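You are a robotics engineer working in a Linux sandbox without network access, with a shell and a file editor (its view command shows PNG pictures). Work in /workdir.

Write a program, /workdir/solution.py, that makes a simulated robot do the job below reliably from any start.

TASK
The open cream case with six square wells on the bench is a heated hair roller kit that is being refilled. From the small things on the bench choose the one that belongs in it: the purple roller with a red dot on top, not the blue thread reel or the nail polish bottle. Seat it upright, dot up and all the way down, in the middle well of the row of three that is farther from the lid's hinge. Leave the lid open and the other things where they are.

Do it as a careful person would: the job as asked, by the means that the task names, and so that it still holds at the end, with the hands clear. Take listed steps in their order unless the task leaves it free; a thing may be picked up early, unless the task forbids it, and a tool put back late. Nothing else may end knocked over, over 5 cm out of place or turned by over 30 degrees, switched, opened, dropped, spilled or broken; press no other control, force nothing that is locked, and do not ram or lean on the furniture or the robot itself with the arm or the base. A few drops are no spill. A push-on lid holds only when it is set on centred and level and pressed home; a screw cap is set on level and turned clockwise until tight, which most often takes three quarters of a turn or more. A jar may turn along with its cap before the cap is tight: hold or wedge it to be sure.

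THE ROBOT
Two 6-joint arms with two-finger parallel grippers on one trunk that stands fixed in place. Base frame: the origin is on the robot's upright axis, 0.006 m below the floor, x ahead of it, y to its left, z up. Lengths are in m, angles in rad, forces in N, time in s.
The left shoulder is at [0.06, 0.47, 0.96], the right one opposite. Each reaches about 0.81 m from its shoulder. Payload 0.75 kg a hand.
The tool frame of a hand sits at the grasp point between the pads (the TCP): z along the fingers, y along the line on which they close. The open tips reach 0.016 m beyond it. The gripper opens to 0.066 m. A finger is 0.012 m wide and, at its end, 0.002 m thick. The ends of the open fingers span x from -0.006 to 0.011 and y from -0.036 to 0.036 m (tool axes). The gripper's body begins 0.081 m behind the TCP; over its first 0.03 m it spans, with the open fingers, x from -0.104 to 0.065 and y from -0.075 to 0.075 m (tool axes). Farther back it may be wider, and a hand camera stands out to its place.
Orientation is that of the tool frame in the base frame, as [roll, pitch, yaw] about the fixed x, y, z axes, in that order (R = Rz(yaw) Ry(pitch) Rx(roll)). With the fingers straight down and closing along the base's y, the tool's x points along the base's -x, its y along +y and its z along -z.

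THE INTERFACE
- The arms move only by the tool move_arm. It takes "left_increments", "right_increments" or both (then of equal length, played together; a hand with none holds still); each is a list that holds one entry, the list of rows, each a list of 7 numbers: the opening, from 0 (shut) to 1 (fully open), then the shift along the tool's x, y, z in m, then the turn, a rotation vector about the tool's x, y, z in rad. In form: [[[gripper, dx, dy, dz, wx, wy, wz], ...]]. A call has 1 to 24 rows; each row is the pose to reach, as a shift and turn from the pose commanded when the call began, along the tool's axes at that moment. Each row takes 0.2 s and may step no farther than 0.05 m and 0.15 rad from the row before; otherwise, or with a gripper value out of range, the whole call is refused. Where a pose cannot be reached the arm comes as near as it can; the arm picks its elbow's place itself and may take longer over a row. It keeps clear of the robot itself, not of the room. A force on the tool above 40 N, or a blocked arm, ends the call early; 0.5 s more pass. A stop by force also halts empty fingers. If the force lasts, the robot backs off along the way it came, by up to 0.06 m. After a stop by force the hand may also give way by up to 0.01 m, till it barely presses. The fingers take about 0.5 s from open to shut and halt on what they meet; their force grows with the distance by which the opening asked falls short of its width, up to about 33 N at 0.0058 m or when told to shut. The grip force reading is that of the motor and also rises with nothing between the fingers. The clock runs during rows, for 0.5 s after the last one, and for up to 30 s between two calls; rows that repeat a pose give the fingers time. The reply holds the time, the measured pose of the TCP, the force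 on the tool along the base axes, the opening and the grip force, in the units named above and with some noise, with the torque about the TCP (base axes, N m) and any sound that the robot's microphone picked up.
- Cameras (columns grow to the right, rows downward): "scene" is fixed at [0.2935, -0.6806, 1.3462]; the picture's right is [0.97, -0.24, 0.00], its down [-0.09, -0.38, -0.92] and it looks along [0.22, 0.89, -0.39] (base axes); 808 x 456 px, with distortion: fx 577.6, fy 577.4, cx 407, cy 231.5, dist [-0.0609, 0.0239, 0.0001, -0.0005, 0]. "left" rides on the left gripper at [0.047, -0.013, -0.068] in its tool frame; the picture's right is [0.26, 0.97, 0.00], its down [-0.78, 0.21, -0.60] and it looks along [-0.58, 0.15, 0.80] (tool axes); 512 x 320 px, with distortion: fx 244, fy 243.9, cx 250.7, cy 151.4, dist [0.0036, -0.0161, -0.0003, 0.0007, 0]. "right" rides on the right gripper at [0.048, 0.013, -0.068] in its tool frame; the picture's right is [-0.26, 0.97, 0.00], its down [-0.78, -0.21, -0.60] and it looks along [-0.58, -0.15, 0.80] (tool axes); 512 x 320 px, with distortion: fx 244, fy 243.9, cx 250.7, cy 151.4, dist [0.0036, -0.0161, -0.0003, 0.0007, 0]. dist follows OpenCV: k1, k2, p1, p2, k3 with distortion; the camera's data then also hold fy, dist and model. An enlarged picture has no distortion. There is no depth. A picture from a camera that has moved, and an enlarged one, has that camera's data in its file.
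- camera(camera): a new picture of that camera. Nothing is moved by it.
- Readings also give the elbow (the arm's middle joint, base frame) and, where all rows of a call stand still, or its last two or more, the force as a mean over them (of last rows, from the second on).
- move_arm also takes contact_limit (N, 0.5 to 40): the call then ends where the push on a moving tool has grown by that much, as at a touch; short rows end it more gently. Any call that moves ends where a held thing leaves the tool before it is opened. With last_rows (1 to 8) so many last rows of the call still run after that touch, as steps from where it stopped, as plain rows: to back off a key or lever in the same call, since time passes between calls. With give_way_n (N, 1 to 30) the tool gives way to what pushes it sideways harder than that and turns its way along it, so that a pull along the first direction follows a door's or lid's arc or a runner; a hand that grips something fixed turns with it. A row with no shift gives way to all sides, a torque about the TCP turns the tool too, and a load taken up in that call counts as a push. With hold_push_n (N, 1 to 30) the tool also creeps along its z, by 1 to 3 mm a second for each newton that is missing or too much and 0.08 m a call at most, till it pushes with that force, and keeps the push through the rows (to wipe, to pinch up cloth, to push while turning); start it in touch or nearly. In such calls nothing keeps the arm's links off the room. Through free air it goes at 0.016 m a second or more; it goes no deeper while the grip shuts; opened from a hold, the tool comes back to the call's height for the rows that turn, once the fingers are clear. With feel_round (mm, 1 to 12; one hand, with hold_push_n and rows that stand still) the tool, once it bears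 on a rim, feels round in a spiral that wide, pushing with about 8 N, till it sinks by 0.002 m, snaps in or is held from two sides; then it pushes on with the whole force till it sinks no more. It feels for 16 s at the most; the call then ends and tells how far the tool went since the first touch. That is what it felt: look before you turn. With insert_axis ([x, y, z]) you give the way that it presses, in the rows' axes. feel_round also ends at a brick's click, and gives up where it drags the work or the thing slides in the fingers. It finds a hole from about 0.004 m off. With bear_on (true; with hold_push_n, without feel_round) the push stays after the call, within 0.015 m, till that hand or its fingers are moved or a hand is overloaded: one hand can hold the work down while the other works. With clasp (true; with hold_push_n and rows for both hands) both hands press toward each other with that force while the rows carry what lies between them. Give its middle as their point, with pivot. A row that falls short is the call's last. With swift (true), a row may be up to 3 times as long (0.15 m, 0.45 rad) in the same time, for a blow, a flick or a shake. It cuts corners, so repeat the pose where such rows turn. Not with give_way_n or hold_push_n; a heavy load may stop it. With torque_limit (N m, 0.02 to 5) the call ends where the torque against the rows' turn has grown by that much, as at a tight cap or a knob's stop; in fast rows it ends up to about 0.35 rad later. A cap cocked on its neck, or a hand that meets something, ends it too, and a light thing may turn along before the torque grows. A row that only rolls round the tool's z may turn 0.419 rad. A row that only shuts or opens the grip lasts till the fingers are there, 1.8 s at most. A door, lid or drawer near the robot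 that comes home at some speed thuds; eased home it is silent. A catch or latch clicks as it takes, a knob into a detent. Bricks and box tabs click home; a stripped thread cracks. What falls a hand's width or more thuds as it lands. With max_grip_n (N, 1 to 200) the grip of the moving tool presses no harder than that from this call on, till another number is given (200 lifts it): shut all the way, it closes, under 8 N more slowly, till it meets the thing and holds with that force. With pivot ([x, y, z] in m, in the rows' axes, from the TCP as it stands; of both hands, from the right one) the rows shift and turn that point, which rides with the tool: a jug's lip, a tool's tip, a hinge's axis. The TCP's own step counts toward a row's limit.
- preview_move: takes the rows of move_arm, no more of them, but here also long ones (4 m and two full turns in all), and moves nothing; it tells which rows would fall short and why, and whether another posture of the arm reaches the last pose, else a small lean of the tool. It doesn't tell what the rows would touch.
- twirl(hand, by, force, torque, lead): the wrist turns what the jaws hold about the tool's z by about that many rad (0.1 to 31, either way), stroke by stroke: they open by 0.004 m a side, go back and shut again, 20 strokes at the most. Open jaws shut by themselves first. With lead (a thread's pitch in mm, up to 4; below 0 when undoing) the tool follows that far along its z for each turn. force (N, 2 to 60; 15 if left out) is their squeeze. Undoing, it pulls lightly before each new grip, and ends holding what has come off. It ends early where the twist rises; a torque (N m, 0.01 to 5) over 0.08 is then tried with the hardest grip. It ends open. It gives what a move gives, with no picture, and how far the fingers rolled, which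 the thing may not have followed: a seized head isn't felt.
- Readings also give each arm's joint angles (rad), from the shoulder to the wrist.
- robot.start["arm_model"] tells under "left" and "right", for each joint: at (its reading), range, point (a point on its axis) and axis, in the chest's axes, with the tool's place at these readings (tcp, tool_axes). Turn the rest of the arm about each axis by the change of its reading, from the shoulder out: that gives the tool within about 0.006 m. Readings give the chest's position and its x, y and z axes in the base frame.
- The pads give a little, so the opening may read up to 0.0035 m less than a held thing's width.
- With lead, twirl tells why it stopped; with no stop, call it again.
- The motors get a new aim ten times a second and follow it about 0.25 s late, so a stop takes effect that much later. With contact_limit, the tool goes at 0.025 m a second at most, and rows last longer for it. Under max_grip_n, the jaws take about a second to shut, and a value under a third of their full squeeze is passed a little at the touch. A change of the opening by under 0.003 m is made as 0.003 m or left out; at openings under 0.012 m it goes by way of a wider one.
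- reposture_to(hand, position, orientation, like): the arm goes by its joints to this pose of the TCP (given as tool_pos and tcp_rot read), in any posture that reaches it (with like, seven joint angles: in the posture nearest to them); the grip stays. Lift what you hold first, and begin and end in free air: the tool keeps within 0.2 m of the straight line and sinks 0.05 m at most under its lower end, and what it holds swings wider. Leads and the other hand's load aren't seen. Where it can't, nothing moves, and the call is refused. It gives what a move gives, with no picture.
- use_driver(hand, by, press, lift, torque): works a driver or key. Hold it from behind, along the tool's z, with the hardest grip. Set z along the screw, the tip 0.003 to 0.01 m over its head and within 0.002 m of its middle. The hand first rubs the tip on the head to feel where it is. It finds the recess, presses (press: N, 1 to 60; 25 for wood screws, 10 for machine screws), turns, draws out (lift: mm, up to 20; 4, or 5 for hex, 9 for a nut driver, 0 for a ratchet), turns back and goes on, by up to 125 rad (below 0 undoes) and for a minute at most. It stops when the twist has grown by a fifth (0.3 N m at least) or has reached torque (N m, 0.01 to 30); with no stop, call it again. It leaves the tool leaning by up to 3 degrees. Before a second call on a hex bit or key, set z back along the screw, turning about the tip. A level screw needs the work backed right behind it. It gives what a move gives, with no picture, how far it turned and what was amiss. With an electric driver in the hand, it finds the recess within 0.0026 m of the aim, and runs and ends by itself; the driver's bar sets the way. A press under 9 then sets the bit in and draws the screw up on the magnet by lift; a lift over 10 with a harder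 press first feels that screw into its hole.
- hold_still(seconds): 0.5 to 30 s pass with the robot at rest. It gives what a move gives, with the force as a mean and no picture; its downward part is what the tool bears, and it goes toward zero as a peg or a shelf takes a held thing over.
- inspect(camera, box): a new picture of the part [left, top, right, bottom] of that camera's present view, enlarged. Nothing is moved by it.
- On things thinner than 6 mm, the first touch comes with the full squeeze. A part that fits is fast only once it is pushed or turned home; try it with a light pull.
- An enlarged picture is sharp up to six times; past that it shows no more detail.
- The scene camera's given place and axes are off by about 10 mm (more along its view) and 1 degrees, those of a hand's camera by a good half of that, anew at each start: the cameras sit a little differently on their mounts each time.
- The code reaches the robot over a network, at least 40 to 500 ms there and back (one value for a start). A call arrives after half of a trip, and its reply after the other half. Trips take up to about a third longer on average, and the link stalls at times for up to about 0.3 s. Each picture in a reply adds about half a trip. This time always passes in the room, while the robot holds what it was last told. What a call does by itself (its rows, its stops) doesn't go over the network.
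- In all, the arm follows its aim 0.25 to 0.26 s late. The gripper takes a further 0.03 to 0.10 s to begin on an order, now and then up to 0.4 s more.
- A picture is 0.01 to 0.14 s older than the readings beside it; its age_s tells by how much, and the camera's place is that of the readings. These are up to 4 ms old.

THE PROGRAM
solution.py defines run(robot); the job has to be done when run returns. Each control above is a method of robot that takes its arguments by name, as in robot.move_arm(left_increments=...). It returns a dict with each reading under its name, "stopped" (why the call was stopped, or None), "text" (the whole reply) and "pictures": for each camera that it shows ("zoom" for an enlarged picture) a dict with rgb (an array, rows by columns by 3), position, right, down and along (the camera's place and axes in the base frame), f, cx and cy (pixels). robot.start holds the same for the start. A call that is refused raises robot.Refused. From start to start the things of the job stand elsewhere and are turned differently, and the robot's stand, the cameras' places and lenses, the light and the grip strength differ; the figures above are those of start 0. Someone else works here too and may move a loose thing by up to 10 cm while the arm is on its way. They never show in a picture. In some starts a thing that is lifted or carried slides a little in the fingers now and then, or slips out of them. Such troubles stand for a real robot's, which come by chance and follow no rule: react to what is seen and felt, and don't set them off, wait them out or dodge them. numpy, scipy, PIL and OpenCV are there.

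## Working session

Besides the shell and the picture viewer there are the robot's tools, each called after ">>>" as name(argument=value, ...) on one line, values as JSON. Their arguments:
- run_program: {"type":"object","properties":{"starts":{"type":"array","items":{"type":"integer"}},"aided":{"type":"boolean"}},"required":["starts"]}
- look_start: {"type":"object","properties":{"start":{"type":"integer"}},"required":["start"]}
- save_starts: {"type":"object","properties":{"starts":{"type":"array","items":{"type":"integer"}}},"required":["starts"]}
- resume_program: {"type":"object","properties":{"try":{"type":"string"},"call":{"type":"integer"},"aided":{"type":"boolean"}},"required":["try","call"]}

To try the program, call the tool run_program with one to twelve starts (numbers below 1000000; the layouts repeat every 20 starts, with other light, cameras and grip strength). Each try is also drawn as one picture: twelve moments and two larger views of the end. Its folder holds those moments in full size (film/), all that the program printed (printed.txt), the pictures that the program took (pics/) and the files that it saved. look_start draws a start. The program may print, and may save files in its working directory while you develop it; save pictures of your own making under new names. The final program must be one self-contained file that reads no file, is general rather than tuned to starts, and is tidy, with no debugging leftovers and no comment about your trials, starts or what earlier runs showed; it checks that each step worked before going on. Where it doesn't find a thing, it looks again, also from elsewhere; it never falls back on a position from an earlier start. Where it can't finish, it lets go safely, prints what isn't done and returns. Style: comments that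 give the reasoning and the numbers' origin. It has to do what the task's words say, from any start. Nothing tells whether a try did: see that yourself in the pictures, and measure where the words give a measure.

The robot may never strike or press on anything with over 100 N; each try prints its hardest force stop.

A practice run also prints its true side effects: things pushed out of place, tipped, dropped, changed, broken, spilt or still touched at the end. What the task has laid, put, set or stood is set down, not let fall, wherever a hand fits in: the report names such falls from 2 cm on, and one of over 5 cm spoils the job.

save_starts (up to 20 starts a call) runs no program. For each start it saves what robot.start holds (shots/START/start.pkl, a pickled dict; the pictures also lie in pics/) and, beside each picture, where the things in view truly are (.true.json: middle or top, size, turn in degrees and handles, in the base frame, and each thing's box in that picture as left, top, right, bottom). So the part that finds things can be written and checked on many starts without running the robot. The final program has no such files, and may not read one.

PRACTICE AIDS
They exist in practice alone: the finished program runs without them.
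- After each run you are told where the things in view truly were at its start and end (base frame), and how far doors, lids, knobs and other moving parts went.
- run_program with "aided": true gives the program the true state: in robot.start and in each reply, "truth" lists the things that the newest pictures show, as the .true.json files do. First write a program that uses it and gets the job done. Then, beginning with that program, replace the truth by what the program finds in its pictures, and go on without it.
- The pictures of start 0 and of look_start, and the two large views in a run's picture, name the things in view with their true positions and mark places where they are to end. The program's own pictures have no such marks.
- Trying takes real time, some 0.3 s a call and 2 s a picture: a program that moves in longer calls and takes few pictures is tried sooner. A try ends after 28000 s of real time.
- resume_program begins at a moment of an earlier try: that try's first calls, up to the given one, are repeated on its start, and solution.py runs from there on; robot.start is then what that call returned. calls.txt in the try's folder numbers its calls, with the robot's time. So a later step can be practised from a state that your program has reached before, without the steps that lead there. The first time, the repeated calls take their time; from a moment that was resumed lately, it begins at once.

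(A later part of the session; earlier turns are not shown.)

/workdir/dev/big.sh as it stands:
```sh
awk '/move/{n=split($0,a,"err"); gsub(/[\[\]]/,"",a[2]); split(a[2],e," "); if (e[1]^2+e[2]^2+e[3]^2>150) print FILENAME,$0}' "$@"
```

>>> run_program(starts=[150,151,152,153,154,155,156,157,158,159])

```text
start 150: the program ran to its end; ended at 91 s after 55 calls; force stops 0; side effects: none; picture: runs/017_start150/film.png
truly, at the start (base frame, m): hair roller middle [0.622, -0.095, 0.873], turned -131.0 degrees; roller set front middle well top [0.51, 0.091, 0.885], turned -88.0 degrees; lid middle [0.39, -0.134, 0.891], turned -178.0 degrees; nail polish bottle middle [0.39, -0.134, 0.858], turned -178.0 degrees; thread reel middle [0.385, -0.024, 0.861], turned -178.0 degrees; roller set switch middle [0.471, 0.029, 0.867], turned to -0.0 degrees (shut 0.0, open 16.0); heated roller set middle [0.541, 0.092, 0.87], turned -88.0 degrees; shoe duster middle [0.522, -0.266, 0.844], its own corners [[0.648, -0.186, 0.846], [0.392, -0.204, 0.844], [0.397, -0.336, 0.844], [0.653, -0.318, 0.846]], 100% lying open; polishing brush middle [0.552, 0.308, 0.966], turned to 0.0 degrees (shut 0.0, open 360.0); heated roller set lid middle [0.669, 0.097, 0.967], turned to 97.3 degrees (shut 0.0, open 100.0)
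truly, at the end (base frame, m): hair roller middle [0.509, 0.089, 0.917], turned -100.0 degrees; roller set front middle well top [0.51, 0.091, 0.885], turned -88.0 degrees; lid middle [0.39, -0.134, 0.891], turned -178.0 degrees; shoe polisher switch middle [0.47, 0.43, 0.941], turned to -0.0 degrees (shut 0.0, open 16.0); nail polish bottle middle [0.39, -0.134, 0.858], turned -178.0 degrees; polishing brush middle [0.552, 0.308, 0.966], turned to 0.0 degrees (shut 0.0, open 360.0); shoe polisher middle [0.55, 0.378, 0.958], turned -88.0 degrees; thread reel middle [0.385, -0.024, 0.861], turned -178.0 degrees; shoe duster middle [0.522, -0.266, 0.844], its own corners [[0.648, -0.186, 0.846], [0.392, -0.204, 0.844], [0.397, -0.336, 0.844], [0.653, -0.318, 0.846]], 100% lying open; roller set switch middle [0.471, 0.029, 0.867], turned to -0.0 degrees (shut 0.0, open 16.0); heated roller set middle [0.541, 0.092, 0.87], turned -88.0 degrees; valet bench left top drawer middle [0.456, 0.471, 0.698], slid to 0.0 (shut 0.0, open 0.32); heated roller set lid middle [0.669, 0.097, 0.967], turned to 97.4 degrees (shut 0.0, open 100.0)
truly, parts that move: roller set switch turns from 0 (shut) to 16 (open) degrees: -0 at the start, -0 to -0 on the way, -0 at the end; polishing brush turns from 0 (shut) to 360 (open) degrees: 0 at the start, 0 to 0 on the way, 0 at the end; heated roller set lid turns from 0 (shut) to 100 (open) degrees: 97.3 at the start, 97.3 to 97.4 on the way, 97.4 at the end; shoe polisher switch turns from 0 (shut) to 16 (open) degrees: -0 at the start, -0 to -0 on the way, -0 at the end; valet bench left top drawer slides from 0 (shut) to 320 (open) mm: 0 at the start, 0 to 0 on the way, 0 at the end
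The roller is seated in the front middle well.

start 151: the program ran to its end; ended at 134 s after 79 calls; force stops 0; side effects: none; picture: runs/017_start151/film.png
truly, at the start (base frame, m): hair roller middle [0.664, -0.065, 0.884], turned -13.0 degrees; roller set front middle well top [0.509, 0.086, 0.896], turned -86.0 degrees; thread reel middle [0.387, -0.033, 0.872], turned -176.0 degrees; roller set switch middle [0.471, 0.023, 0.878], turned to -0.0 degrees (shut 0.0, open 16.0); lid middle [0.395, -0.142, 0.902], turned -176.0 degrees; heated roller set middle [0.54, 0.088, 0.881], turned -86.0 degrees; polishing brush middle [0.545, 0.304, 0.977], turned to 0.0 degrees (shut 0.0, open 360.0); nail polish bottle middle [0.395, -0.142, 0.869], turned -176.0 degrees; shoe polisher switch middle [0.46, 0.423, 0.952], turned to -0.0 degrees (shut 0.0, open 16.0); heated roller set lid middle [0.664, 0.096, 0.981], turned to 93.9 degrees (shut 0.0, open 100.0); locker three door middle [0.559, 0.073, 1.435], turned to 0.0 degrees (shut 0.0, open 88.0); shoe polisher middle [0.541, 0.374, 0.968], turned -86.0 degrees
truly, at the end (base frame, m): hair roller middle [0.511, 0.082, 0.928], turned 14.0 degrees; roller set front middle well top [0.509, 0.086, 0.896], turned -86.0 degrees; shoe polisher switch middle [0.46, 0.423, 0.952], turned to -0.0 degrees (shut 0.0, open 16.0); lid middle [0.395, -0.142, 0.902], turned -176.0 degrees; polishing brush middle [0.545, 0.304, 0.977], turned to 0.0 degrees (shut 0.0, open 360.0); nail polish bottle middle [0.395, -0.142, 0.869], turned -176.0 degrees; shoe polisher middle [0.541, 0.374, 0.968], turned -86.0 degrees; thread reel middle [0.387, -0.033, 0.872], turned -176.0 degrees;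 shoe duster middle [0.531, -0.27, 0.855], its own corners [[0.655, -0.188, 0.857], [0.399, -0.213, 0.855], [0.407, -0.344, 0.855], [0.663, -0.319, 0.857]], 100% lying open; heated roller set middle [0.54, 0.088, 0.881], turned -86.0 degrees; roller set switch middle [0.471, 0.023, 0.878], turned to -0.0 degrees (shut 0.0, open 16.0); heated roller set lid middle [0.664, 0.096, 0.981], turned to 94.0 degrees (shut 0.0, open 100.0); valet bench left top drawer middle [0.445, 0.464, 0.709], slid to 0.0 (shut 0.0, open 0.32); locker two door middle [0.541, 0.333, 1.435], turned to 0.0 degrees (shut 0.0, open 88.0)
truly, parts that move: roller set switch turns from 0 (shut) to 16 (open) degrees: -0 at the start, -0 to -0 on the way, -0 at the end; polishing brush turns from 0 (shut) to 360 (open) degrees: 0 at the start, 0 to 0 on the way, 0 at the end; shoe polisher switch turns from 0 (shut) to 16 (open) degrees: -0 at the start, -0 to -0 on the way, -0 at the end; heated roller set lid turns from 0 (shut) to 100 (open) degrees: 93.9 at the start, 93.9 to 94 on the way, 94 at the end; locker three door turns from 0 (shut) to 88 (open) degrees: 0 at the start, 0 to 0 on the way, 0 at the end; locker two door turns from 0 (shut) to 88 (open) degrees: 0 at the start, 0 to 0 on the way, 0 at the end; valet bench left top drawer slides from 0 (shut) to 320 (open) mm: 0 at the start, 0 to 0 on the way, 0 at the end
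The roller is seated in the front middle well.

start 152: the program ran to its end; ended at 77 s after 46 calls; force stops 0; side effects: none; picture: runs/017_start152/film.png
truly, at the start (base frame, m): hair roller middle [0.567, -0.031, 0.892], turned 126.0 degrees; roller set front middle well top [0.502, 0.167, 0.904], turned -84.0 degrees; lid middle [0.397, -0.065, 0.91], turned -174.0 degrees; nail polish bottle middle [0.397, -0.065, 0.877], turned -174.0 degrees; thread reel middle [0.385, 0.044, 0.88], turned -174.0 degrees; roller set switch middle [0.467, 0.103, 0.886], turned to -0.0 degrees (shut 0.0, open 16.0); heated roller set middle [0.533, 0.17, 0.889], turned -84.0 degrees; polishing brush middle [0.53, 0.386, 0.985], turned to 0.0 degrees (shut 0.0, open 360.0); shoe duster middle [0.538, -0.188, 0.863], its own corners [[0.659, -0.1, 0.865], [0.404, -0.135, 0.863], [0.418, -0.267, 0.863], [0.672, -0.231, 0.865]], 100% lying open; heated roller set lid middle [0.65, 0.183, 0.993], turned to 88.8 degrees (shut 0.0, open 100.0); shoe polisher middle [0.522, 0.456, 0.976], turned -84.0 degrees; locker three door middle [0.552, 0.156, 1.443], turned to 0.0 degrees (shut 0.0, open 88.0); heated roller set cord middle [0.674, 0.115, 0.87]
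truly, at the end (base frame, m): hair roller middle [0.503, 0.167, 0.936], turned 131.0 degrees; roller set front middle well top [0.502, 0.167, 0.904], turned -84.0 degrees; polishing brush middle [0.53, 0.386, 0.985], turned to 0.0 degrees (shut 0.0, open 360.0); lid middle [0.397, -0.065, 0.91], turned -174.0 degrees; nail polish bottle middle [0.397, -0.065, 0.877], turned -174.0 degrees; shoe polisher middle [0.522, 0.456, 0.976], turned -84.0 degrees; roller set switch middle [0.467, 0.103, 0.886], turned to -0.0 degrees (shut 0.0, open 16.0); heated roller set middle [0.533, 0.17, 0.889], turned -84.0 degrees; thread reel middle [0.385, 0.044, 0.88], turned -174.0 degrees; heated roller set lid middle [0.65, 0.183, 0.993], turned to 88.9 degrees (shut 0.0, open 100.0); shoe duster middle [0.538, -0.188, 0.863], its own corners [[0.659, -0.1, 0.865], [0.404, -0.135, 0.863], [0.418, -0.267, 0.863], [0.672, -0.231, 0.865]], 100% lying open
truly, parts that move: roller set switch turns from 0 (shut) to 16 (open) degrees: -0 at the start, -0 to -0 on the way, -0 at the end; polishing brush turns from 0 (shut) to 360 (open) degrees: 0 at the start, 0 to 0 on the way, 0 at the end; heated roller set lid turns from 0 (shut) to 100 (open) degrees: 88.8 at the start, 88.8 to 88.9 on the way, 88.9 at the end; locker three door turns from 0 (shut) to 88 (open) degrees: 0 at the start, 0 to 0 on the way, 0 at the end; valet bench left top drawer slides from 0 (shut) to 320 (open) mm: 0 at the start, 0 to 0 on the way, 0 at the end
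The roller is seated in the front middle well.

start 153: the program ran to its end; ended at 99 s after 55 calls; force stops 0; side effects: none; picture: runs/017_start153/film.png
truly, at the start (base frame, m): hair roller middle [0.582, -0.15, 0.881], turned -167.0 degrees; roller set front middle well top [0.567, 0.051, 0.893], turned -96.0 degrees; lid middle [0.414, -0.153, 0.899], turned 174.0 degrees; nail polish bottle middle [0.414, -0.153, 0.866], turned 174.0 degrees; thread reel middle [0.426, -0.044, 0.869], turned 174.0 degrees; roller set switch middle [0.518, -0.004, 0.875], turned to -0.0 degrees (shut 0.0, open 16.0); shoe duster middle [0.525, -0.303, 0.852], its own corners [[0.662, -0.244, 0.854], [0.405, -0.223, 0.852], [0.39, -0.355, 0.853], [0.647, -0.375, 0.854]], 100% lying open; heated roller set middle [0.597, 0.047, 0.878], turned -96.0 degrees; polishing brush middle [0.641, 0.259, 0.974], turned to 0.0 degrees (shut 0.0, open 360.0); locker four door middle [0.584, -0.229, 1.433], turned to 0.0 degrees (shut 0.0, open 88.0); heated roller set lid middle [0.724, 0.033, 0.976], turned to 96.6 degrees (shut 0.0, open 100.0)
truly, at the end (base frame, m): hair roller middle [0.568, 0.05, 0.925], turned -102.0 degrees; roller set front middle well top [0.567, 0.051, 0.893], turned -96.0 degrees; lid middle [0.414, -0.153, 0.899], turned 174.0 degrees; nail polish bottle middle [0.414, -0.153, 0.866], turned 174.0 degrees; thread reel middle [0.426, -0.044, 0.869], turned 174.0 degrees; shoe duster middle [0.525, -0.303, 0.852], its own corners [[0.662, -0.244, 0.854], [0.405, -0.223, 0.852], [0.39, -0.355, 0.853], [0.647, -0.375, 0.854]], 100% lying open; polishing brush middle [0.641, 0.259, 0.974], turned to 0.0 degrees (shut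 0.0, open 360.0); shoe polisher middle [0.649, 0.328, 0.966], turned -96.0 degrees; roller set switch middle [0.518, -0.004, 0.875], turned to -0.0 degrees (shut 0.0, open 16.0); heated roller set middle [0.597, 0.047, 0.878], turned -96.0 degrees
truly, parts that move: roller set switch turns from 0 (shut) to 16 (open) degrees: -0 at the start, -0 to -0 on the way, -0 at the end; polishing brush turns from 0 (shut) to 360 (open) degrees: 0 at the start, 0 to 0 on the way, 0 at the end; locker four door turns from 0 (shut) to 88 (open) degrees: 0 at the start, 0 to 0 on the way, 0 at the end; heated roller set lid turns from 0 (shut) to 100 (open) degrees: 96.6 at the start, 96.6 to 96.6 on the way, 96.6 at the end; locker three door turns from 0 (shut) to 88 (open) degrees: 0 at the start, 0 to 0 on the way, 0 at the end; shoe polisher switch turns from 0 (shut) to 16 (open) degrees: -0 at the start, -0 to -0 on the way, -0 at the end
The roller is seated in the front middle well.

start 154: the program ran to its end; ended at 68 s after 39 calls; force stops 0; side effects: none; picture: runs/017_start154/film.png
truly, at the start (base frame, m): hair roller middle [0.463, -0.049, 0.89], turned -179.0 degrees; roller set front middle well top [0.512, 0.095, 0.902], turned -93.0 degrees; lid middle [0.372, -0.118, 0.908], turned 177.0 degrees; nail polish bottle middle [0.372, -0.118, 0.875], turned 177.0 degrees; thread reel middle [0.377, -0.008, 0.878], turned 177.0 degrees; roller set switch middle [0.467, 0.037, 0.884], turned to -0.0 degrees (shut 0.0, open 16.0); shoe duster middle [0.492, -0.261, 0.861], its own corners [[0.625, -0.193, 0.863], [0.368, -0.188, 0.861], [0.361, -0.32, 0.861], [0.618, -0.324, 0.863]], 100% lying open; heated roller set middle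 [0.542, 0.094, 0.887], turned -93.0 degrees; polishing brush middle [0.572, 0.308, 0.983], turned to 0.0 degrees (shut 0.0, open 360.0); heated roller set lid middle [0.664, 0.088, 0.989], turned to 92.2 degrees (shut 0.0, open 100.0); locker three door middle [0.559, 0.077, 1.442], turned to 0.0 degrees (shut 0.0, open 88.0)
truly, at the end (base frame, m): hair roller middle [0.513, 0.095, 0.934], turned -159.0 degrees; roller set front middle well top [0.512, 0.095, 0.902], turned -93.0 degrees; lid middle [0.372, -0.118, 0.908], turned 177.0 degrees; nail polish bottle middle [0.372, -0.118, 0.875], turned 177.0 degrees; shoe polisher switch middle [0.501, 0.436, 0.958], turned to -0.0 degrees (shut 0.0, open 16.0); polishing brush middle [0.572, 0.308, 0.983], turned to 0.0 degrees (shut 0.0, open 360.0); shoe duster middle [0.492, -0.261, 0.861], its own corners [[0.625, -0.193, 0.863], [0.368, -0.188, 0.861], [0.361, -0.32, 0.861], [0.618, -0.324, 0.863]], 100% lying open; thread reel middle [0.377, -0.008, 0.878], turned 177.0 degrees; shoe polisher middle [0.576, 0.378, 0.975], turned -93.0 degrees; roller set switch middle [0.467, 0.037, 0.884], turned to -0.0 degrees (shut 0.0, open 16.0); heated roller set middle [0.542, 0.094, 0.887], turned -93.0 degrees; heated roller set lid middle [0.664, 0.088, 0.989], turned to 92.2 degrees (shut 0.0, open 100.0)
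truly, parts that move: roller set switch turns from 0 (shut) to 16 (open) degrees: -0 at the start, -0 to -0 on the way, -0 at the end; polishing brush turns from 0 (shut) to 360 (open) degrees: 0 at the start, 0 to 0 on the way, 0 at the end; heated roller set lid turns from 0 (shut) to 100 (open) degrees: 92.2 at the start, 92.2 to 92.2 on the way, 92.2 at the end; locker three door turns from 0 (shut) to 88 (open) degrees: 0 at the start, 0 to 0 on the way, 0 at the end; shoe polisher switch turns from 0 (shut) to 16 (open) degrees: -0 at the start, -0 to -0 on the way, -0 at the end; locker two door turns from 0 (shut) to 88 (open) degrees: 0 at the start, 0 to 0 on the way, 0 at the end
The roller is seated in the front middle well.

start 155: the program ran to its end; ended at 121 s after 58 calls; force stops 0; side effects: none; picture: runs/017_start155/film.png
truly, at the start (base frame, m): hair roller middle [0.691, -0.076, 0.886], turned -11.0 degrees; roller set front middle well top [0.565, 0.09, 0.898], turned -94.0 degrees; lid middle [0.421, -0.121, 0.904], turned 176.0 degrees; nail polish bottle middle [0.421, -0.121, 0.871], turned 176.0 degrees; thread reel middle [0.429, -0.011, 0.874], turned 176.0 degrees; roller set switch middle [0.519, 0.033, 0.88], turned to -0.0 degrees (shut 0.0, open 16.0); heated roller set middle [0.596, 0.088, 0.883], turned -94.0 degrees; shoe duster middle [0.539, -0.266, 0.857], its own corners [[0.673, -0.2, 0.859], [0.416, -0.191, 0.857], [0.407, -0.323, 0.857], [0.664, -0.332, 0.859]], 100% lying open; polishing brush middle [0.63, 0.301, 0.979], turned to 0.0 degrees (shut 0.0, open 360.0); shoe polisher switch middle [0.561, 0.431, 0.954], turned to -0.0 degrees (shut 0.0, open 16.0)
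truly, at the end (base frame, m): hair roller middle [0.565, 0.089, 0.93], turned -18.0 degrees; roller set front middle well top [0.565, 0.09, 0.898], turned -94.0 degrees; lid middle [0.421, -0.121, 0.904], turned 176.0 degrees; nail polish bottle middle [0.421, -0.121, 0.871], turned 176.0 degrees; shoe polisher switch middle [0.561, 0.431, 0.954], turned to -0.0 degrees (shut 0.0, open 16.0); polishing brush middle [0.63, 0.301, 0.979], turned to 0.0 degrees (shut 0.0, open 360.0); shoe duster middle [0.539, -0.266, 0.857], its own corners [[0.673, -0.2, 0.859], [0.416, -0.191, 0.857], [0.407, -0.323, 0.857], [0.664, -0.332, 0.859]], 100% lying open; thread reel middle [0.429, -0.011, 0.874], turned 176.0 degrees; shoe polisher middle [0.635, 0.371, 0.971], turned -94.0 degrees; roller set switch middle [0.519, 0.033, 0.88], turned to -0.0 degrees (shut 0.0, open 16.0); heated roller set middle [0.596, 0.088, 0.883], turned -94.0 degrees
truly, parts that move: roller set switch turns from 0 (shut) to 16 (open) degrees: -0 at the start, -0 to -0 on the way, -0 at the end; polishing brush turns from 0 (shut) to 360 (open) degrees: 0 at the start, 0 to 0 on the way, 0 at the end; shoe polisher switch turns from 0 (shut) to 16 (open) degrees: -0 at the start, -0 to -0 on the way, -0 at the end; heated roller set lid turns from 0 (shut) to 100 (open) degrees: 95.8 at the start, 95.8 to 95.9 on the way, 95.9 at the end; locker three door turns from 0 (shut) to 88 (open) degrees: 0 at the start, 0 to 0 on the way, 0 at the end; locker four door turns from 0 (shut) to 88 (open) degrees: 0 at the start, 0 to 0 on the way, 0 at the end
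Starting over: the roller is no longer where it was.
The roller is seated in the front middle well.

start 156: the program ran to its end; ended at 86 s after 44 calls; force stops 0; side effects: none; picture: runs/017_start156/film.png
truly, at the start (base frame, m): hair roller middle [0.465, -0.073, 0.874], turned -162.0 degrees; roller set front middle well top [0.529, 0.128, 0.886], turned -88.0 degrees; lid middle [0.405, -0.096, 0.892], turned -178.0 degrees; nail polish bottle middle [0.405, -0.096, 0.859], turned -178.0 degrees; thread reel middle [0.402, 0.014, 0.862], turned -178.0 degrees; polishing brush middle [0.573, 0.344, 0.967], turned to 0.0 degrees (shut 0.0, open 360.0); roller set switch middle [0.488, 0.067, 0.868], turned to -0.0 degrees (shut 0.0, open 16.0); heated roller set middle [0.559, 0.129, 0.871], turned -88.0 degrees; shoe polisher switch middle [0.492, 0.467, 0.942], turned to -0.0 degrees (shut 0.0, open 16.0); heated roller set lid middle [0.682, 0.132, 0.972], turned to 93.0 degrees (shut 0.0, open 100.0); shoe polisher middle [0.571, 0.414, 0.959], turned -88.0 degrees; shoe duster middle [0.536, -0.229, 0.845], its own corners [[0.663, -0.151, 0.847], [0.407, -0.166, 0.845], [0.41, -0.298, 0.845], [0.667, -0.283, 0.847]], 100% lying open; heated roller set cord middle [0.696, 0.062, 0.852]
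truly, at the end (base frame, m): hair roller middle [0.53, 0.126, 0.918], turned -129.0 degrees; roller set front middle well top [0.529, 0.128, 0.886], turned -88.0 degrees; lid middle [0.405, -0.096, 0.892], turned -178.0 degrees; shoe polisher switch middle [0.492, 0.467, 0.942], turned to -0.0 degrees (shut 0.0, open 16.0); polishing brush middle [0.573, 0.344, 0.967], turned to 0.0 degrees (shut 0.0, open 360.0); nail polish bottle middle [0.405, -0.096, 0.859], turned -178.0 degrees; shoe polisher middle [0.571, 0.414, 0.959], turned -88.0 degrees; roller set switch middle [0.488, 0.067, 0.868], turned to -0.0 degrees (shut 0.0, open 16.0); shoe duster middle [0.536, -0.229, 0.845], its own corners [[0.663, -0.151, 0.847], [0.407, -0.166, 0.845], [0.41, -0.298, 0.845], [0.667, -0.283, 0.847]], 100% lying open; thread reel middle [0.402, 0.014, 0.862], turned -178.0 degrees; heated roller set middle [0.559, 0.129, 0.871], turned -88.0 degrees; heated roller set lid middle [0.683, 0.132, 0.972], turned to 93.1 degrees (shut 0.0, open 100.0)
truly, parts that move: polishing brush turns from 0 (shut) to 360 (open) degrees: 0 at the start, 0 to 0 on the way, 0 at the end; roller set switch turns from 0 (shut) to 16 (open) degrees: -0 at the start, -0 to -0 on the way, -0 at the end; shoe polisher switch turns from 0 (shut) to 16 (open) degrees: -0 at the start, -0 to -0 on the way, -0 at the end; heated roller set lid turns from 0 (shut) to 100 (open) degrees: 93 at the start, 93 to 93.1 on the way, 93.1 at the end
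The roller is seated in the front middle well.

start 157: the program ran to its end; ended at 120 s after 65 calls; force stops 0; side effects: none; picture: runs/017_start157/film.png
truly, at the start (base frame, m): hair roller middle [0.515, -0.063, 0.884], turned 35.0 degrees; roller set front middle well top [0.555, 0.087, 0.896], turned -97.0 degrees; thread reel middle [0.413, -0.007, 0.872], turned 173.0 degrees; roller set switch middle [0.506, 0.033, 0.877], turned to -0.0 degrees (shut 0.0, open 16.0); lid middle [0.4, -0.116, 0.902], turned 173.0 degrees; nail polish bottle middle [0.4, -0.116, 0.869], turned 173.0 degrees; heated roller set middle [0.585, 0.084, 0.881], turned -97.0 degrees; polishing brush middle [0.631, 0.295, 0.977], turned to 0.0 degrees (shut 0.0, open 360.0)
truly, at the end (base frame, m): hair roller middle [0.556, 0.085, 0.928], turned 87.0 degrees; roller set front middle well top [0.555, 0.087, 0.896], turned -97.0 degrees; lid middle [0.4, -0.116, 0.902], turned 173.0 degrees; nail polish bottle middle [0.4, -0.116, 0.869], turned 173.0 degrees; shoe polisher switch middle [0.568, 0.428, 0.951], turned to -0.0 degrees (shut 0.0, open 16.0); shoe duster middle [0.51, -0.267, 0.855], its own corners [[0.647, -0.208, 0.856], [0.391, -0.186, 0.855], [0.375, -0.317, 0.855], [0.631, -0.339, 0.857]], 100% lying open; polishing brush middle [0.631, 0.295, 0.977], turned to 0.0 degrees (shut 0.0, open 360.0); thread reel middle [0.413, -0.007, 0.872], turned 173.0 degrees; roller set switch middle [0.506, 0.033, 0.877], turned to -0.0 degrees (shut 0.0, open 16.0); shoe polisher middle [0.639, 0.364, 0.968], turned -97.0 degrees; heated roller set middle [0.585, 0.084, 0.881], turned -97.0 degrees
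truly, parts that move: roller set switch turns from 0 (shut) to 16 (open) degrees: -0 at the start, -0 to -0 on the way, -0 at the end; polishing brush turns from 0 (shut) to 360 (open) degrees: 0 at the start, 0 to 0 on the way, 0 at the end; heated roller set lid turns from 0 (shut) to 100 (open) degrees: 100 at the start, 100 to 100 on the way, 100 at the end; locker three door turns from 0 (shut) to 88 (open) degrees: 0 at the start, 0 to 0 on the way, 0 at the end; shoe polisher switch turns from 0 (shut) to 16 (open) degrees: -0 at the start, -0 to -0 on the way, -0 at the end; valet bench right door turns from 0 (shut) to 100 (open) degrees: 0 at the start, 0 to 0 on the way, 0 at the end
The roller is seated in the front middle well.

start 158: the program ran to its end; ended at 84 s after 47 calls; force stops 0; side effects: none; picture: runs/017_start158/film.png
truly, at the start (base frame, m): hair roller middle [0.469, -0.053, 0.889], turned -81.0 degrees; roller set front middle well top [0.532, 0.099, 0.901], turned -95.0 degrees; lid middle [0.385, -0.11, 0.907], turned 175.0 degrees; nail polish bottle middle [0.385, -0.11, 0.874], turned 175.0 degrees; thread reel middle [0.394, 0.0, 0.877], turned 175.0 degrees; roller set switch middle [0.486, 0.042, 0.882], turned to -0.0 degrees (shut 0.0, open 16.0); shoe duster middle [0.501, -0.257, 0.86], its own corners [[0.636, -0.193, 0.861], [0.379, -0.18, 0.859], [0.369, -0.312, 0.86], [0.625, -0.324, 0.862]], 100% lying open; heated roller set middle [0.563, 0.096, 0.886], turned -95.0 degrees; polishing brush middle [0.6, 0.309, 0.982], turned to 0.0 degrees (shut 0.0, open 360.0); heated roller set lid middle [0.681, 0.087, 0.99], turned to 89.0 degrees (shut 0.0, open 100.0)
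truly, at the end (base frame, m): hair roller middle [0.533, 0.099, 0.933], turned -49.0 degrees; roller set front middle well top [0.532, 0.099, 0.901], turned -95.0 degrees; lid middle [0.385, -0.11, 0.907], turned 175.0 degrees; nail polish bottle middle [0.385, -0.11, 0.874], turned 175.0 degrees; shoe polisher switch middle [0.533, 0.44, 0.956], turned to -0.0 degrees (shut 0.0, open 16.0); polishing brush middle [0.6, 0.309, 0.982], turned to 0.0 degrees (shut 0.0, open 360.0); shoe duster middle [0.501, -0.257, 0.86], its own corners [[0.636, -0.193, 0.861], [0.379, -0.18, 0.859], [0.369, -0.312, 0.86], [0.625, -0.324, 0.862]], 100% lying open; thread reel middle [0.394, 0.0, 0.877], turned 175.0 degrees; shoe polisher middle [0.605, 0.379, 0.973], turned -95.0 degrees; roller set switch middle [0.486, 0.042, 0.882], turned to -0.0 degrees (shut 0.0, open 16.0); heated roller set middle [0.563, 0.096, 0.886], turned -95.0 degrees; heated roller set lid middle [0.681, 0.087, 0.99], turned to 89.1 degrees (shut 0.0, open 100.0)
truly, parts that move: roller set switch turns from 0 (shut) to 16 (open) degrees: -0 at the start, -0 to -0 on the way, -0 at the end; polishing brush turns from 0 (shut) to 360 (open) degrees: 0 at the start, 0 to 0 on the way, 0 at the end; heated roller set lid turns from 0 (shut) to 100 (open) degrees: 89 at the start, 89 to 89.1 on the way, 89.1 at the end; locker three door turns from 0 (shut) to 88 (open) degrees: 0 at the start, 0 to 0 on the way, 0 at the end; shoe polisher switch turns from 0 (shut) to 16 (open) degrees: -0 at the start, -0 to -0 on the way, -0 at the end
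The roller is seated in the front middle well.

start 159: the program ran to its end; ended at 116 s after 63 calls; force stops 0; side effects: none; picture: runs/017_start159/film.png
truly, at the start (base frame, m): hair roller middle [0.459, -0.161, 0.874], turned -154.0 degrees; roller set front middle well top [0.505, 0.082, 0.886], turned -88.0 degrees; lid middle [0.383, -0.142, 0.892], turned -178.0 degrees; nail polish bottle middle [0.383, -0.142, 0.859], turned -178.0 degrees; thread reel middle [0.38, -0.032, 0.862], turned -178.0 degrees; shoe duster middle [0.515, -0.274, 0.845], its own corners [[0.642, -0.196, 0.847], [0.385, -0.212, 0.845], [0.39, -0.344, 0.845], [0.646, -0.327, 0.847]], 100% lying open; roller set switch middle [0.465, 0.021, 0.868], turned to -0.0 degrees (shut 0.0, open 16.0); heated roller set middle [0.536, 0.083, 0.871], turned -88.0 degrees; polishing brush middle [0.548, 0.299, 0.967], turned to 0.0 degrees (shut 0.0, open 360.0); heated roller set lid middle [0.661, 0.088, 0.97], turned to 94.7 degrees (shut 0.0, open 100.0); shoe polisher switch middle [0.466, 0.421, 0.942], turned to -0.0 degrees (shut 0.0, open 16.0); locker four door middle [0.563, -0.192, 1.425], turned to 0.0 degrees (shut 0.0, open 88.0)
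truly, at the end (base frame, m): hair roller middle [0.507, 0.079, 0.918], turned -119.0 degrees; roller set front middle well top [0.505, 0.082, 0.886], turned -88.0 degrees; lid middle [0.383, -0.142, 0.892], turned -178.0 degrees; shoe polisher switch middle [0.466, 0.421, 0.942], turned to -0.0 degrees (shut 0.0, open 16.0); nail polish bottle middle [0.383, -0.142, 0.859], turned -178.0 degrees; polishing brush middle [0.548, 0.299, 0.967], turned to 0.0 degrees (shut 0.0, open 360.0); thread reel middle [0.38, -0.032, 0.862], turned -178.0 degrees; shoe polisher middle [0.546, 0.369, 0.958], turned -88.0 degrees; shoe duster middle [0.515, -0.274, 0.845], its own corners [[0.642, -0.196, 0.847], [0.385, -0.212, 0.845], [0.39, -0.344, 0.845], [0.646, -0.327, 0.847]], 100% lying open; roller set switch middle [0.465, 0.021, 0.868], turned to -0.0 degrees (shut 0.0, open 16.0); heated roller set middle [0.536, 0.083, 0.871], turned -88.0 degrees; heated roller set lid middle [0.661, 0.088, 0.97], turned to 94.7 degrees (shut 0.0, open 100.0); valet bench left top drawer middle [0.453, 0.462, 0.699], slid to 0.0 (shut 0.0, open 0.32); locker two door middle [0.545, 0.328, 1.425], turned to 0.0 degrees (shut 0.0, open 88.0)
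truly, parts that move: roller set switch turns from 0 (shut) to 16 (open) degrees: -0 at the start, -0 to -0 on the way, -0 at the end; polishing brush turns from 0 (shut) to 360 (open) degrees: 0 at the start, 0 to 0 on the way, 0 at the end; heated roller set lid turns from 0 (shut) to 100 (open) degrees: 94.7 at the start, 94.7 to 94.7 on the way, 94.7 at the end; shoe polisher switch turns from 0 (shut) to 16 (open) degrees: -0 at the start, -0 to -0 on the way, -0 at the end; locker four door turns from 0 (shut) to 88 (open) degrees: 0 at the start, 0 to 0 on the way, 0 at the end; locker three door turns from 0 (shut) to 88 (open) degrees: 0 at the start, 0 to 0 on the way, 0 at the end; locker two door turns from 0 (shut) to 88 (open) degrees: 0 at the start, 0 to 0 on the way, 0 at the end; valet bench left top drawer slides from 0 (shut) to 320 (open) mm: 0 at the start, 0 to 0 on the way, 0 at the end
The roller is seated in the front middle well.
```

```bash
cd /workdir && sh dev/big.sh runs/016*/trace.txt runs/017*/trace.txt; grep -h '^!' runs/016*/trace.txt runs/017*/trace.txt; for r in runs/016* runs/017*; do echo $r $(grep -c PLAN $r/trace.txt) $(grep "seated" $r/trace.txt | grep OFF | sed 's/.*case \([0-9.]*\).*OFF/\1/'); done; cat runs/017_start151/trace.txt | cut -c1-150 | head -130
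```

```text
runs/016_start140/trace.txt move r [481 -23 985] t29 s551 err [ 0.1 2. -14.5]
runs/016_start142/trace.txt move r [407 -4 990] t25 s540 err [ -2.6 3.1 -18.5]
runs/016_start144/trace.txt move r [464 -8 984] t29 s550 err [ -1.6 1.2 -16.7]
runs/016_start148/trace.txt move r [441 17 976] t29 s553 err [ -2.3 0.2 -16.6]
runs/017_start151/trace.txt move r [ 407 -16 1001] t25 s535 err [ -2.7 3.4 -12.5]
runs/017_start157/trace.txt move r [439 -19 985] t29 s528 err [ -1.5 2. -14.2]
! pick the roller is no longer where it was
! pick the roller is no longer where it was
runs/016_start140 2 0.76 [-1.4 0.9 1.7] [ 1.9 -1.2]
runs/016_start141 2 0.86 [ 0.6 -3.5 0.7] [ 0.4 -0.5]
runs/016_start142 2 0.87 [ 2. -1.6 0.8] [ 0.4 -0.2]
runs/016_start143 2 0.81 [-0.3 -1.7 1.6] [ 1.3 -1. ]
runs/016_start144 2 0.84 [-1.2 -1.6 2.5] [ 1.2 -1. ]
runs/016_start145 2 0.80 [-0.4 0.5 1.5] [ 0.8 -0.7]
runs/016_start146 1 0.87 [ 0.7 -0.7 0.8] [ 0.6 -0.1]
runs/016_start147 1 0.84 [ 1.6 -2.2 0.2] [ 1.2 -0.7]
runs/016_start148 2 0.90 [ 0.7 -1. 2.1] [ 0.7 -0.6]
runs/016_start149 1 0.85 [-1.1 -0.8 1.5] [ 0.7 -0.6]
runs/017_start150 2 0.88 [-0.9 -2.5 0.1] [ 0. -0.2]
runs/017_start151 2 0.88 [ 0.4 -3.4 2. ] [ 0.3 -0.3]
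runs/017_start152 1 0.82 [0.1 0.4 0.6] [ 0.2 -0.1]
runs/017_start153 2 0.76 [-0. 0.2 1. ] [ 1.3 -0.6]
runs/017_start154 1 0.80 [ 1. -0.1 1.1] [ 1.7 -0.7]
runs/017_start155 3 0.78 [-1. -0.3 1.6] [ 1.3 -0.6]
runs/017_start156 1 0.92 [ 0.7 -1.8 1.8] [ 0.3 -0.4]
runs/017_start157 2 0.84 [ 0.1 -0.5 2.2] [ 0.8 -0.2]
runs/017_start158 1 0.82 [-0. 1.6 0.3] [ 2. -0.8]
runs/017_start159 2 0.85 [ 2. -3. -0.] [ 0.7 -0.6]
#2 ['survey_case'] case 0.90 1.00 [539.9 104.7 915. ] [-1.2 1.2]
move r [ 252 -239 1077] t11 s405 err [-2.2 -0. -9.7]
move l [ 426 156 1058] t5 s552 err [-1.1 3.2 5.1]
#3 ['survey_case'] case 0.83 0.98 [547.4 92.5 913.8] [-1.2 1.5]
CAL left [-0. 0.4 -0.2 0. 1.3 -4.7] mount 0.98
CAL right [-0. -0. -0. -0. 0. 0.] mount 0.88
#3 spot reel[385 -37]? roller[676 -74]
#scene spot bottle[387 -64] reel[382 56] roller[676 22]
move l [ 301 122 1001] t5 s471 err [-1. -0.8 2.9]
#4 spot reel[386 -35] bottle[ 395 -147] roller[701 -80]
move l [ 294 282 1070] t11 s400 err [-1.1 1. 0.5]
#scene spot bottle[388 -64] reel[382 56] roller[676 22]
move l [ 301 122 1001] t5 s471 err [-0. 1.9 -0. ]
#5 spot reel[386 -33] bottle[ 395 -146] roller[702 -80]
move l [ 294 282 1070] t11 s400 err [ 1. -0.9 2.7]
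move r [ 407 -16 1001] t25 s535 err [ -2.7 3.4 -12.5]
#6 ['ready'] case 0.77 0.87 [538.9 81.1 903. ] [0.1 2.1]
CAL left [-0.2 0.7 -0.7 0. 1.6 -5.1] mount 0.98
CAL right [-0. -0.3 0.2 1.2 -1.3 -0.1] mount 0.91
#6 spot roller[648 -65]?
move r [ 304 -162 1000] t5 s445 err [-1.8 1.2 -4.9]
#7 spot bottle[ 396 -141] reel[386 -30] roller[650 -57]?
move r [ 436 -154 1000] t5 s531 err [-1.3 2.8 -7.3]
#8 spot bottle[ 408 -141]? reel[382 -28] roller[671 -57]
#scene spot bottle[387 -65] reel[382 56] roller[676 21]
move r [ 254 -241 1070] t11 s400 err [-1.9 -0.8 -0.7]
move l [505 107 988] t25 s533 err [-0.4 -1.5 -0.8]
#9 spot roller[687 -87]
#9 ['see_roller'] roller 0.57 1.00 [669.6 -69.9 847.7] [-1. 1.6]
#9 spot
move l [495 34 984] t29 s552 err [-0.9 -1.8 -3. ]
#10 spot roller[669 -67]
#10 ['see_roller'] roller 0.87 1.00 [662.7 -63.5 848.9] [0.8 0.1]
move l [ 294 282 1070] t11 s400 err [-2. 0.8 0.4]
#scene spot bottle[387 -64] reel[382 55] roller[676 21]
move l [505 107 988] t25 s533 err [ 2.1 0.6 -0.5]
#11 spot roller[687 -88]
#11 ['see_roller'] roller 0.56 1.00 [670.3 -70.7 847.8] [-1.6 2.1]
#11 spot
move l [496 33 984] t29 s553 err [ 2.1 -0. 0.4]
#12 spot roller[668 -67]
#12 ['see_roller'] roller 0.87 1.00 [662.5 -63.3 849.1] [0.7 0.1]
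move l [310 -9 981] t15 s534 err [-2.2 2.9 -1.5]
#13 spot reel[386 -32] bottle[ 393 -145]
move l [ 294 282 1070] t11 s400 err [-1.3 0.9 -1.3]
move r [ 436 -154 1000] t5 s531 err [ 2.7 -3.4 -1. ]
#14 spot bottle[ 407 -137]? reel[382 -28] roller[670 -56]
#14 ['see_roller'] roller 0.83 1.00 [661.3 -61.3 850.5] [0.5 0.5]
#14 spot bottle[ 407 -137]? reel[382 -28]
move r [ 519 -123 973] t25 s527 err [-0.3 -0.3 -4.7]
#15 spot roller[668 -59]
#15 ['see_roller'] roller 0.81 1.00 [662.7 -63. 849.4] [0.8 0.7]
#15 spot
PLAN right bench 6.4+20.1 t49 0.066 [398 36 901] {'reel': [382, -28], 'bottle': [396, -141]}
move r [631 -89 947] t49 s547 err [ 1. -1.3 -1.9]
#16 ['pick'] roller 0.69 0.77 [665.4 -62.6 849.5] [0. 0.5]
move r [662 -64 900] t49 s578 err [ 0.1 -0.4 -2.7]
#17 ['pick'] roller 0.83 1.00 [664.5 -63.4 850.4] [0.9 0.9]
move r [662 -65 901] t49 s578 err [-0.4 -0. -1.8]
#18 ['pick'] roller 0.83 1.00 [664.5 -63.8 850.2] [1.1 1.1]
GRIP right 0.0 0.0403
#19 ['pick'] roller 0.84 0.79 [664. -63.5 850.3] [1.2 1. ]
move r [662 -65 921] t49 s581 err [-0.9 0.3 -1.5]
#20 ['carry'] roller 0.84 0.79 [662.9 -63.4 870.6] [1.4 1.2]
move r [398 36 921] t49 s464 err [ 1.8 -3.3 0.4]
#21 ['carry'] roller 0.86 0.81 [402.7 34.5 872.4] [0.4 1.8]
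move r [398 36 900] t49 s461 err [ 0.8 -1.1 0. ]
move r [398 36 895] t49 s460 err [2.1 1.5 5. ]
GRIP right 0.066 0.066
move r [361 -20 985] t50 s417 err [-0.3 0.1 -4.8]
move r [ 254 -241 1070] t11 s400 err [-2.6 -1.3 1.4]
move l [ 321 106 1001] t5 s493 err [ 0.4 -0.9 0.1]
#22 spot reel[387 -35] bottle[ 394 -148] roller[400 40]
#22 ['see_roller'] roller 0.91 1.00 [397.7 42.2 852.1] [-0.3 0.7]
#22 spot reel[387 -35] bottle[ 394 -148]
PLAN left seats 0.8+0.8 t29 0.066 [505 86 946] {'reel': [382, -28], 'bottle': [396, -141]}
move l [381 61 959] t29 s453 err [ 0.1 2.3 -2.8]
#23 ['pick'] roller 0.93 0.81 [398.1 41.1 850.1] [0. 0.4]
move l [397 42 902] t29 s459 err [1.1 0.2 0.6]
#24 ['pick'] roller 0.95 0.90 [397.4 41.9 850.4] [0.3 0.4]
GRIP left 0.0 0.0405
#25 ['pick'] roller 0.98 0.63 [399.3 43.1 850.6] [ 1.3 -0.5]
move l [399 42 980] t30 s485 err [-1.1 0.3 -4.6]
#26 ['carry'] roller 0.97 0.61 [397.9 43.7 923.5] [ 1.3 -0.1]
move l [505 86 980] t29 s524 err [-0.8 2. -1.1]
#27 ['carry'] roller 0.97 0.63 [503.6 89.3 927. ] [ 1.3 -0.4]
#28 ['seat'] roller 0.97 0.62 [503.6 89.3 927. ] [ 1.5 -0.4]
#28 ['seat'] case 0.72 0.34 [537.9 88.2 905.9] [-0.7 1.3] OFF [-3. 3.1 35.5] [ 2. -1.9]
move l [505 87 967] t32 s511 err [-1.4 1.3 -4.8]
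#29 ['seat'] roller 0.91 0.62 [504.8 87.8 909.7] [-0. 1.]
#29 ['seat'] case 0.73 0.34 [537.6 88.2 906.9] [-0.6 1.2] OFF [-1.7 2. 17.1] [ 0.5 -0.2]
move l [505 86 949] t32 s505 err [ 0.4 -0.2 1. ]
#30 ['seat'] roller 0.90 0.63 [507. 85.7 897.7] [-0.3 1. ]
#30 ['seat'] case 0.69 0.32 [537.8 88.4 906.9] [-0.6 1. ] OFF [-0. -0.2 5.1] [ 0.2 -0. ]
move l [505 86 945] t32 s504 err [-0.5 -1.7 2.6]
move l [505 86 942] t32 s503 err [-0.3 -1.9 4.9]
#31 ['seat'] roller 0.90 0.62 [507.1 83.2 895.1] [-1. 1.9]
#31 ['seat'] case 0.67 0.31 [537.6 88.6 906.8] [-0.2 0.9] OFF [ 0.1 -3. 2.3] [-0.7 1. ]
GRIP left 0.066 0.066
move l [ 469 117 1041] t32 s500 err [ 2.9 1.9 -0.7]
move l [ 415 150 1040] t9 s523 err [ 1.3 -0.3 1.4]
#32 ['seated'] roller 0.83 1.00 [508.8 82.4 895. ] [-0.3 0.5]
#32 ['seated'] case 0.88 0.73 [539. 88.3 907.2] [-0.7 0.8] OFF [ 0.4 -3.4 2. ] [ 0.3 -0.3]
move l [ 294 282 1070] t11 s400 err [-2.1 2.7 -0. ]
```

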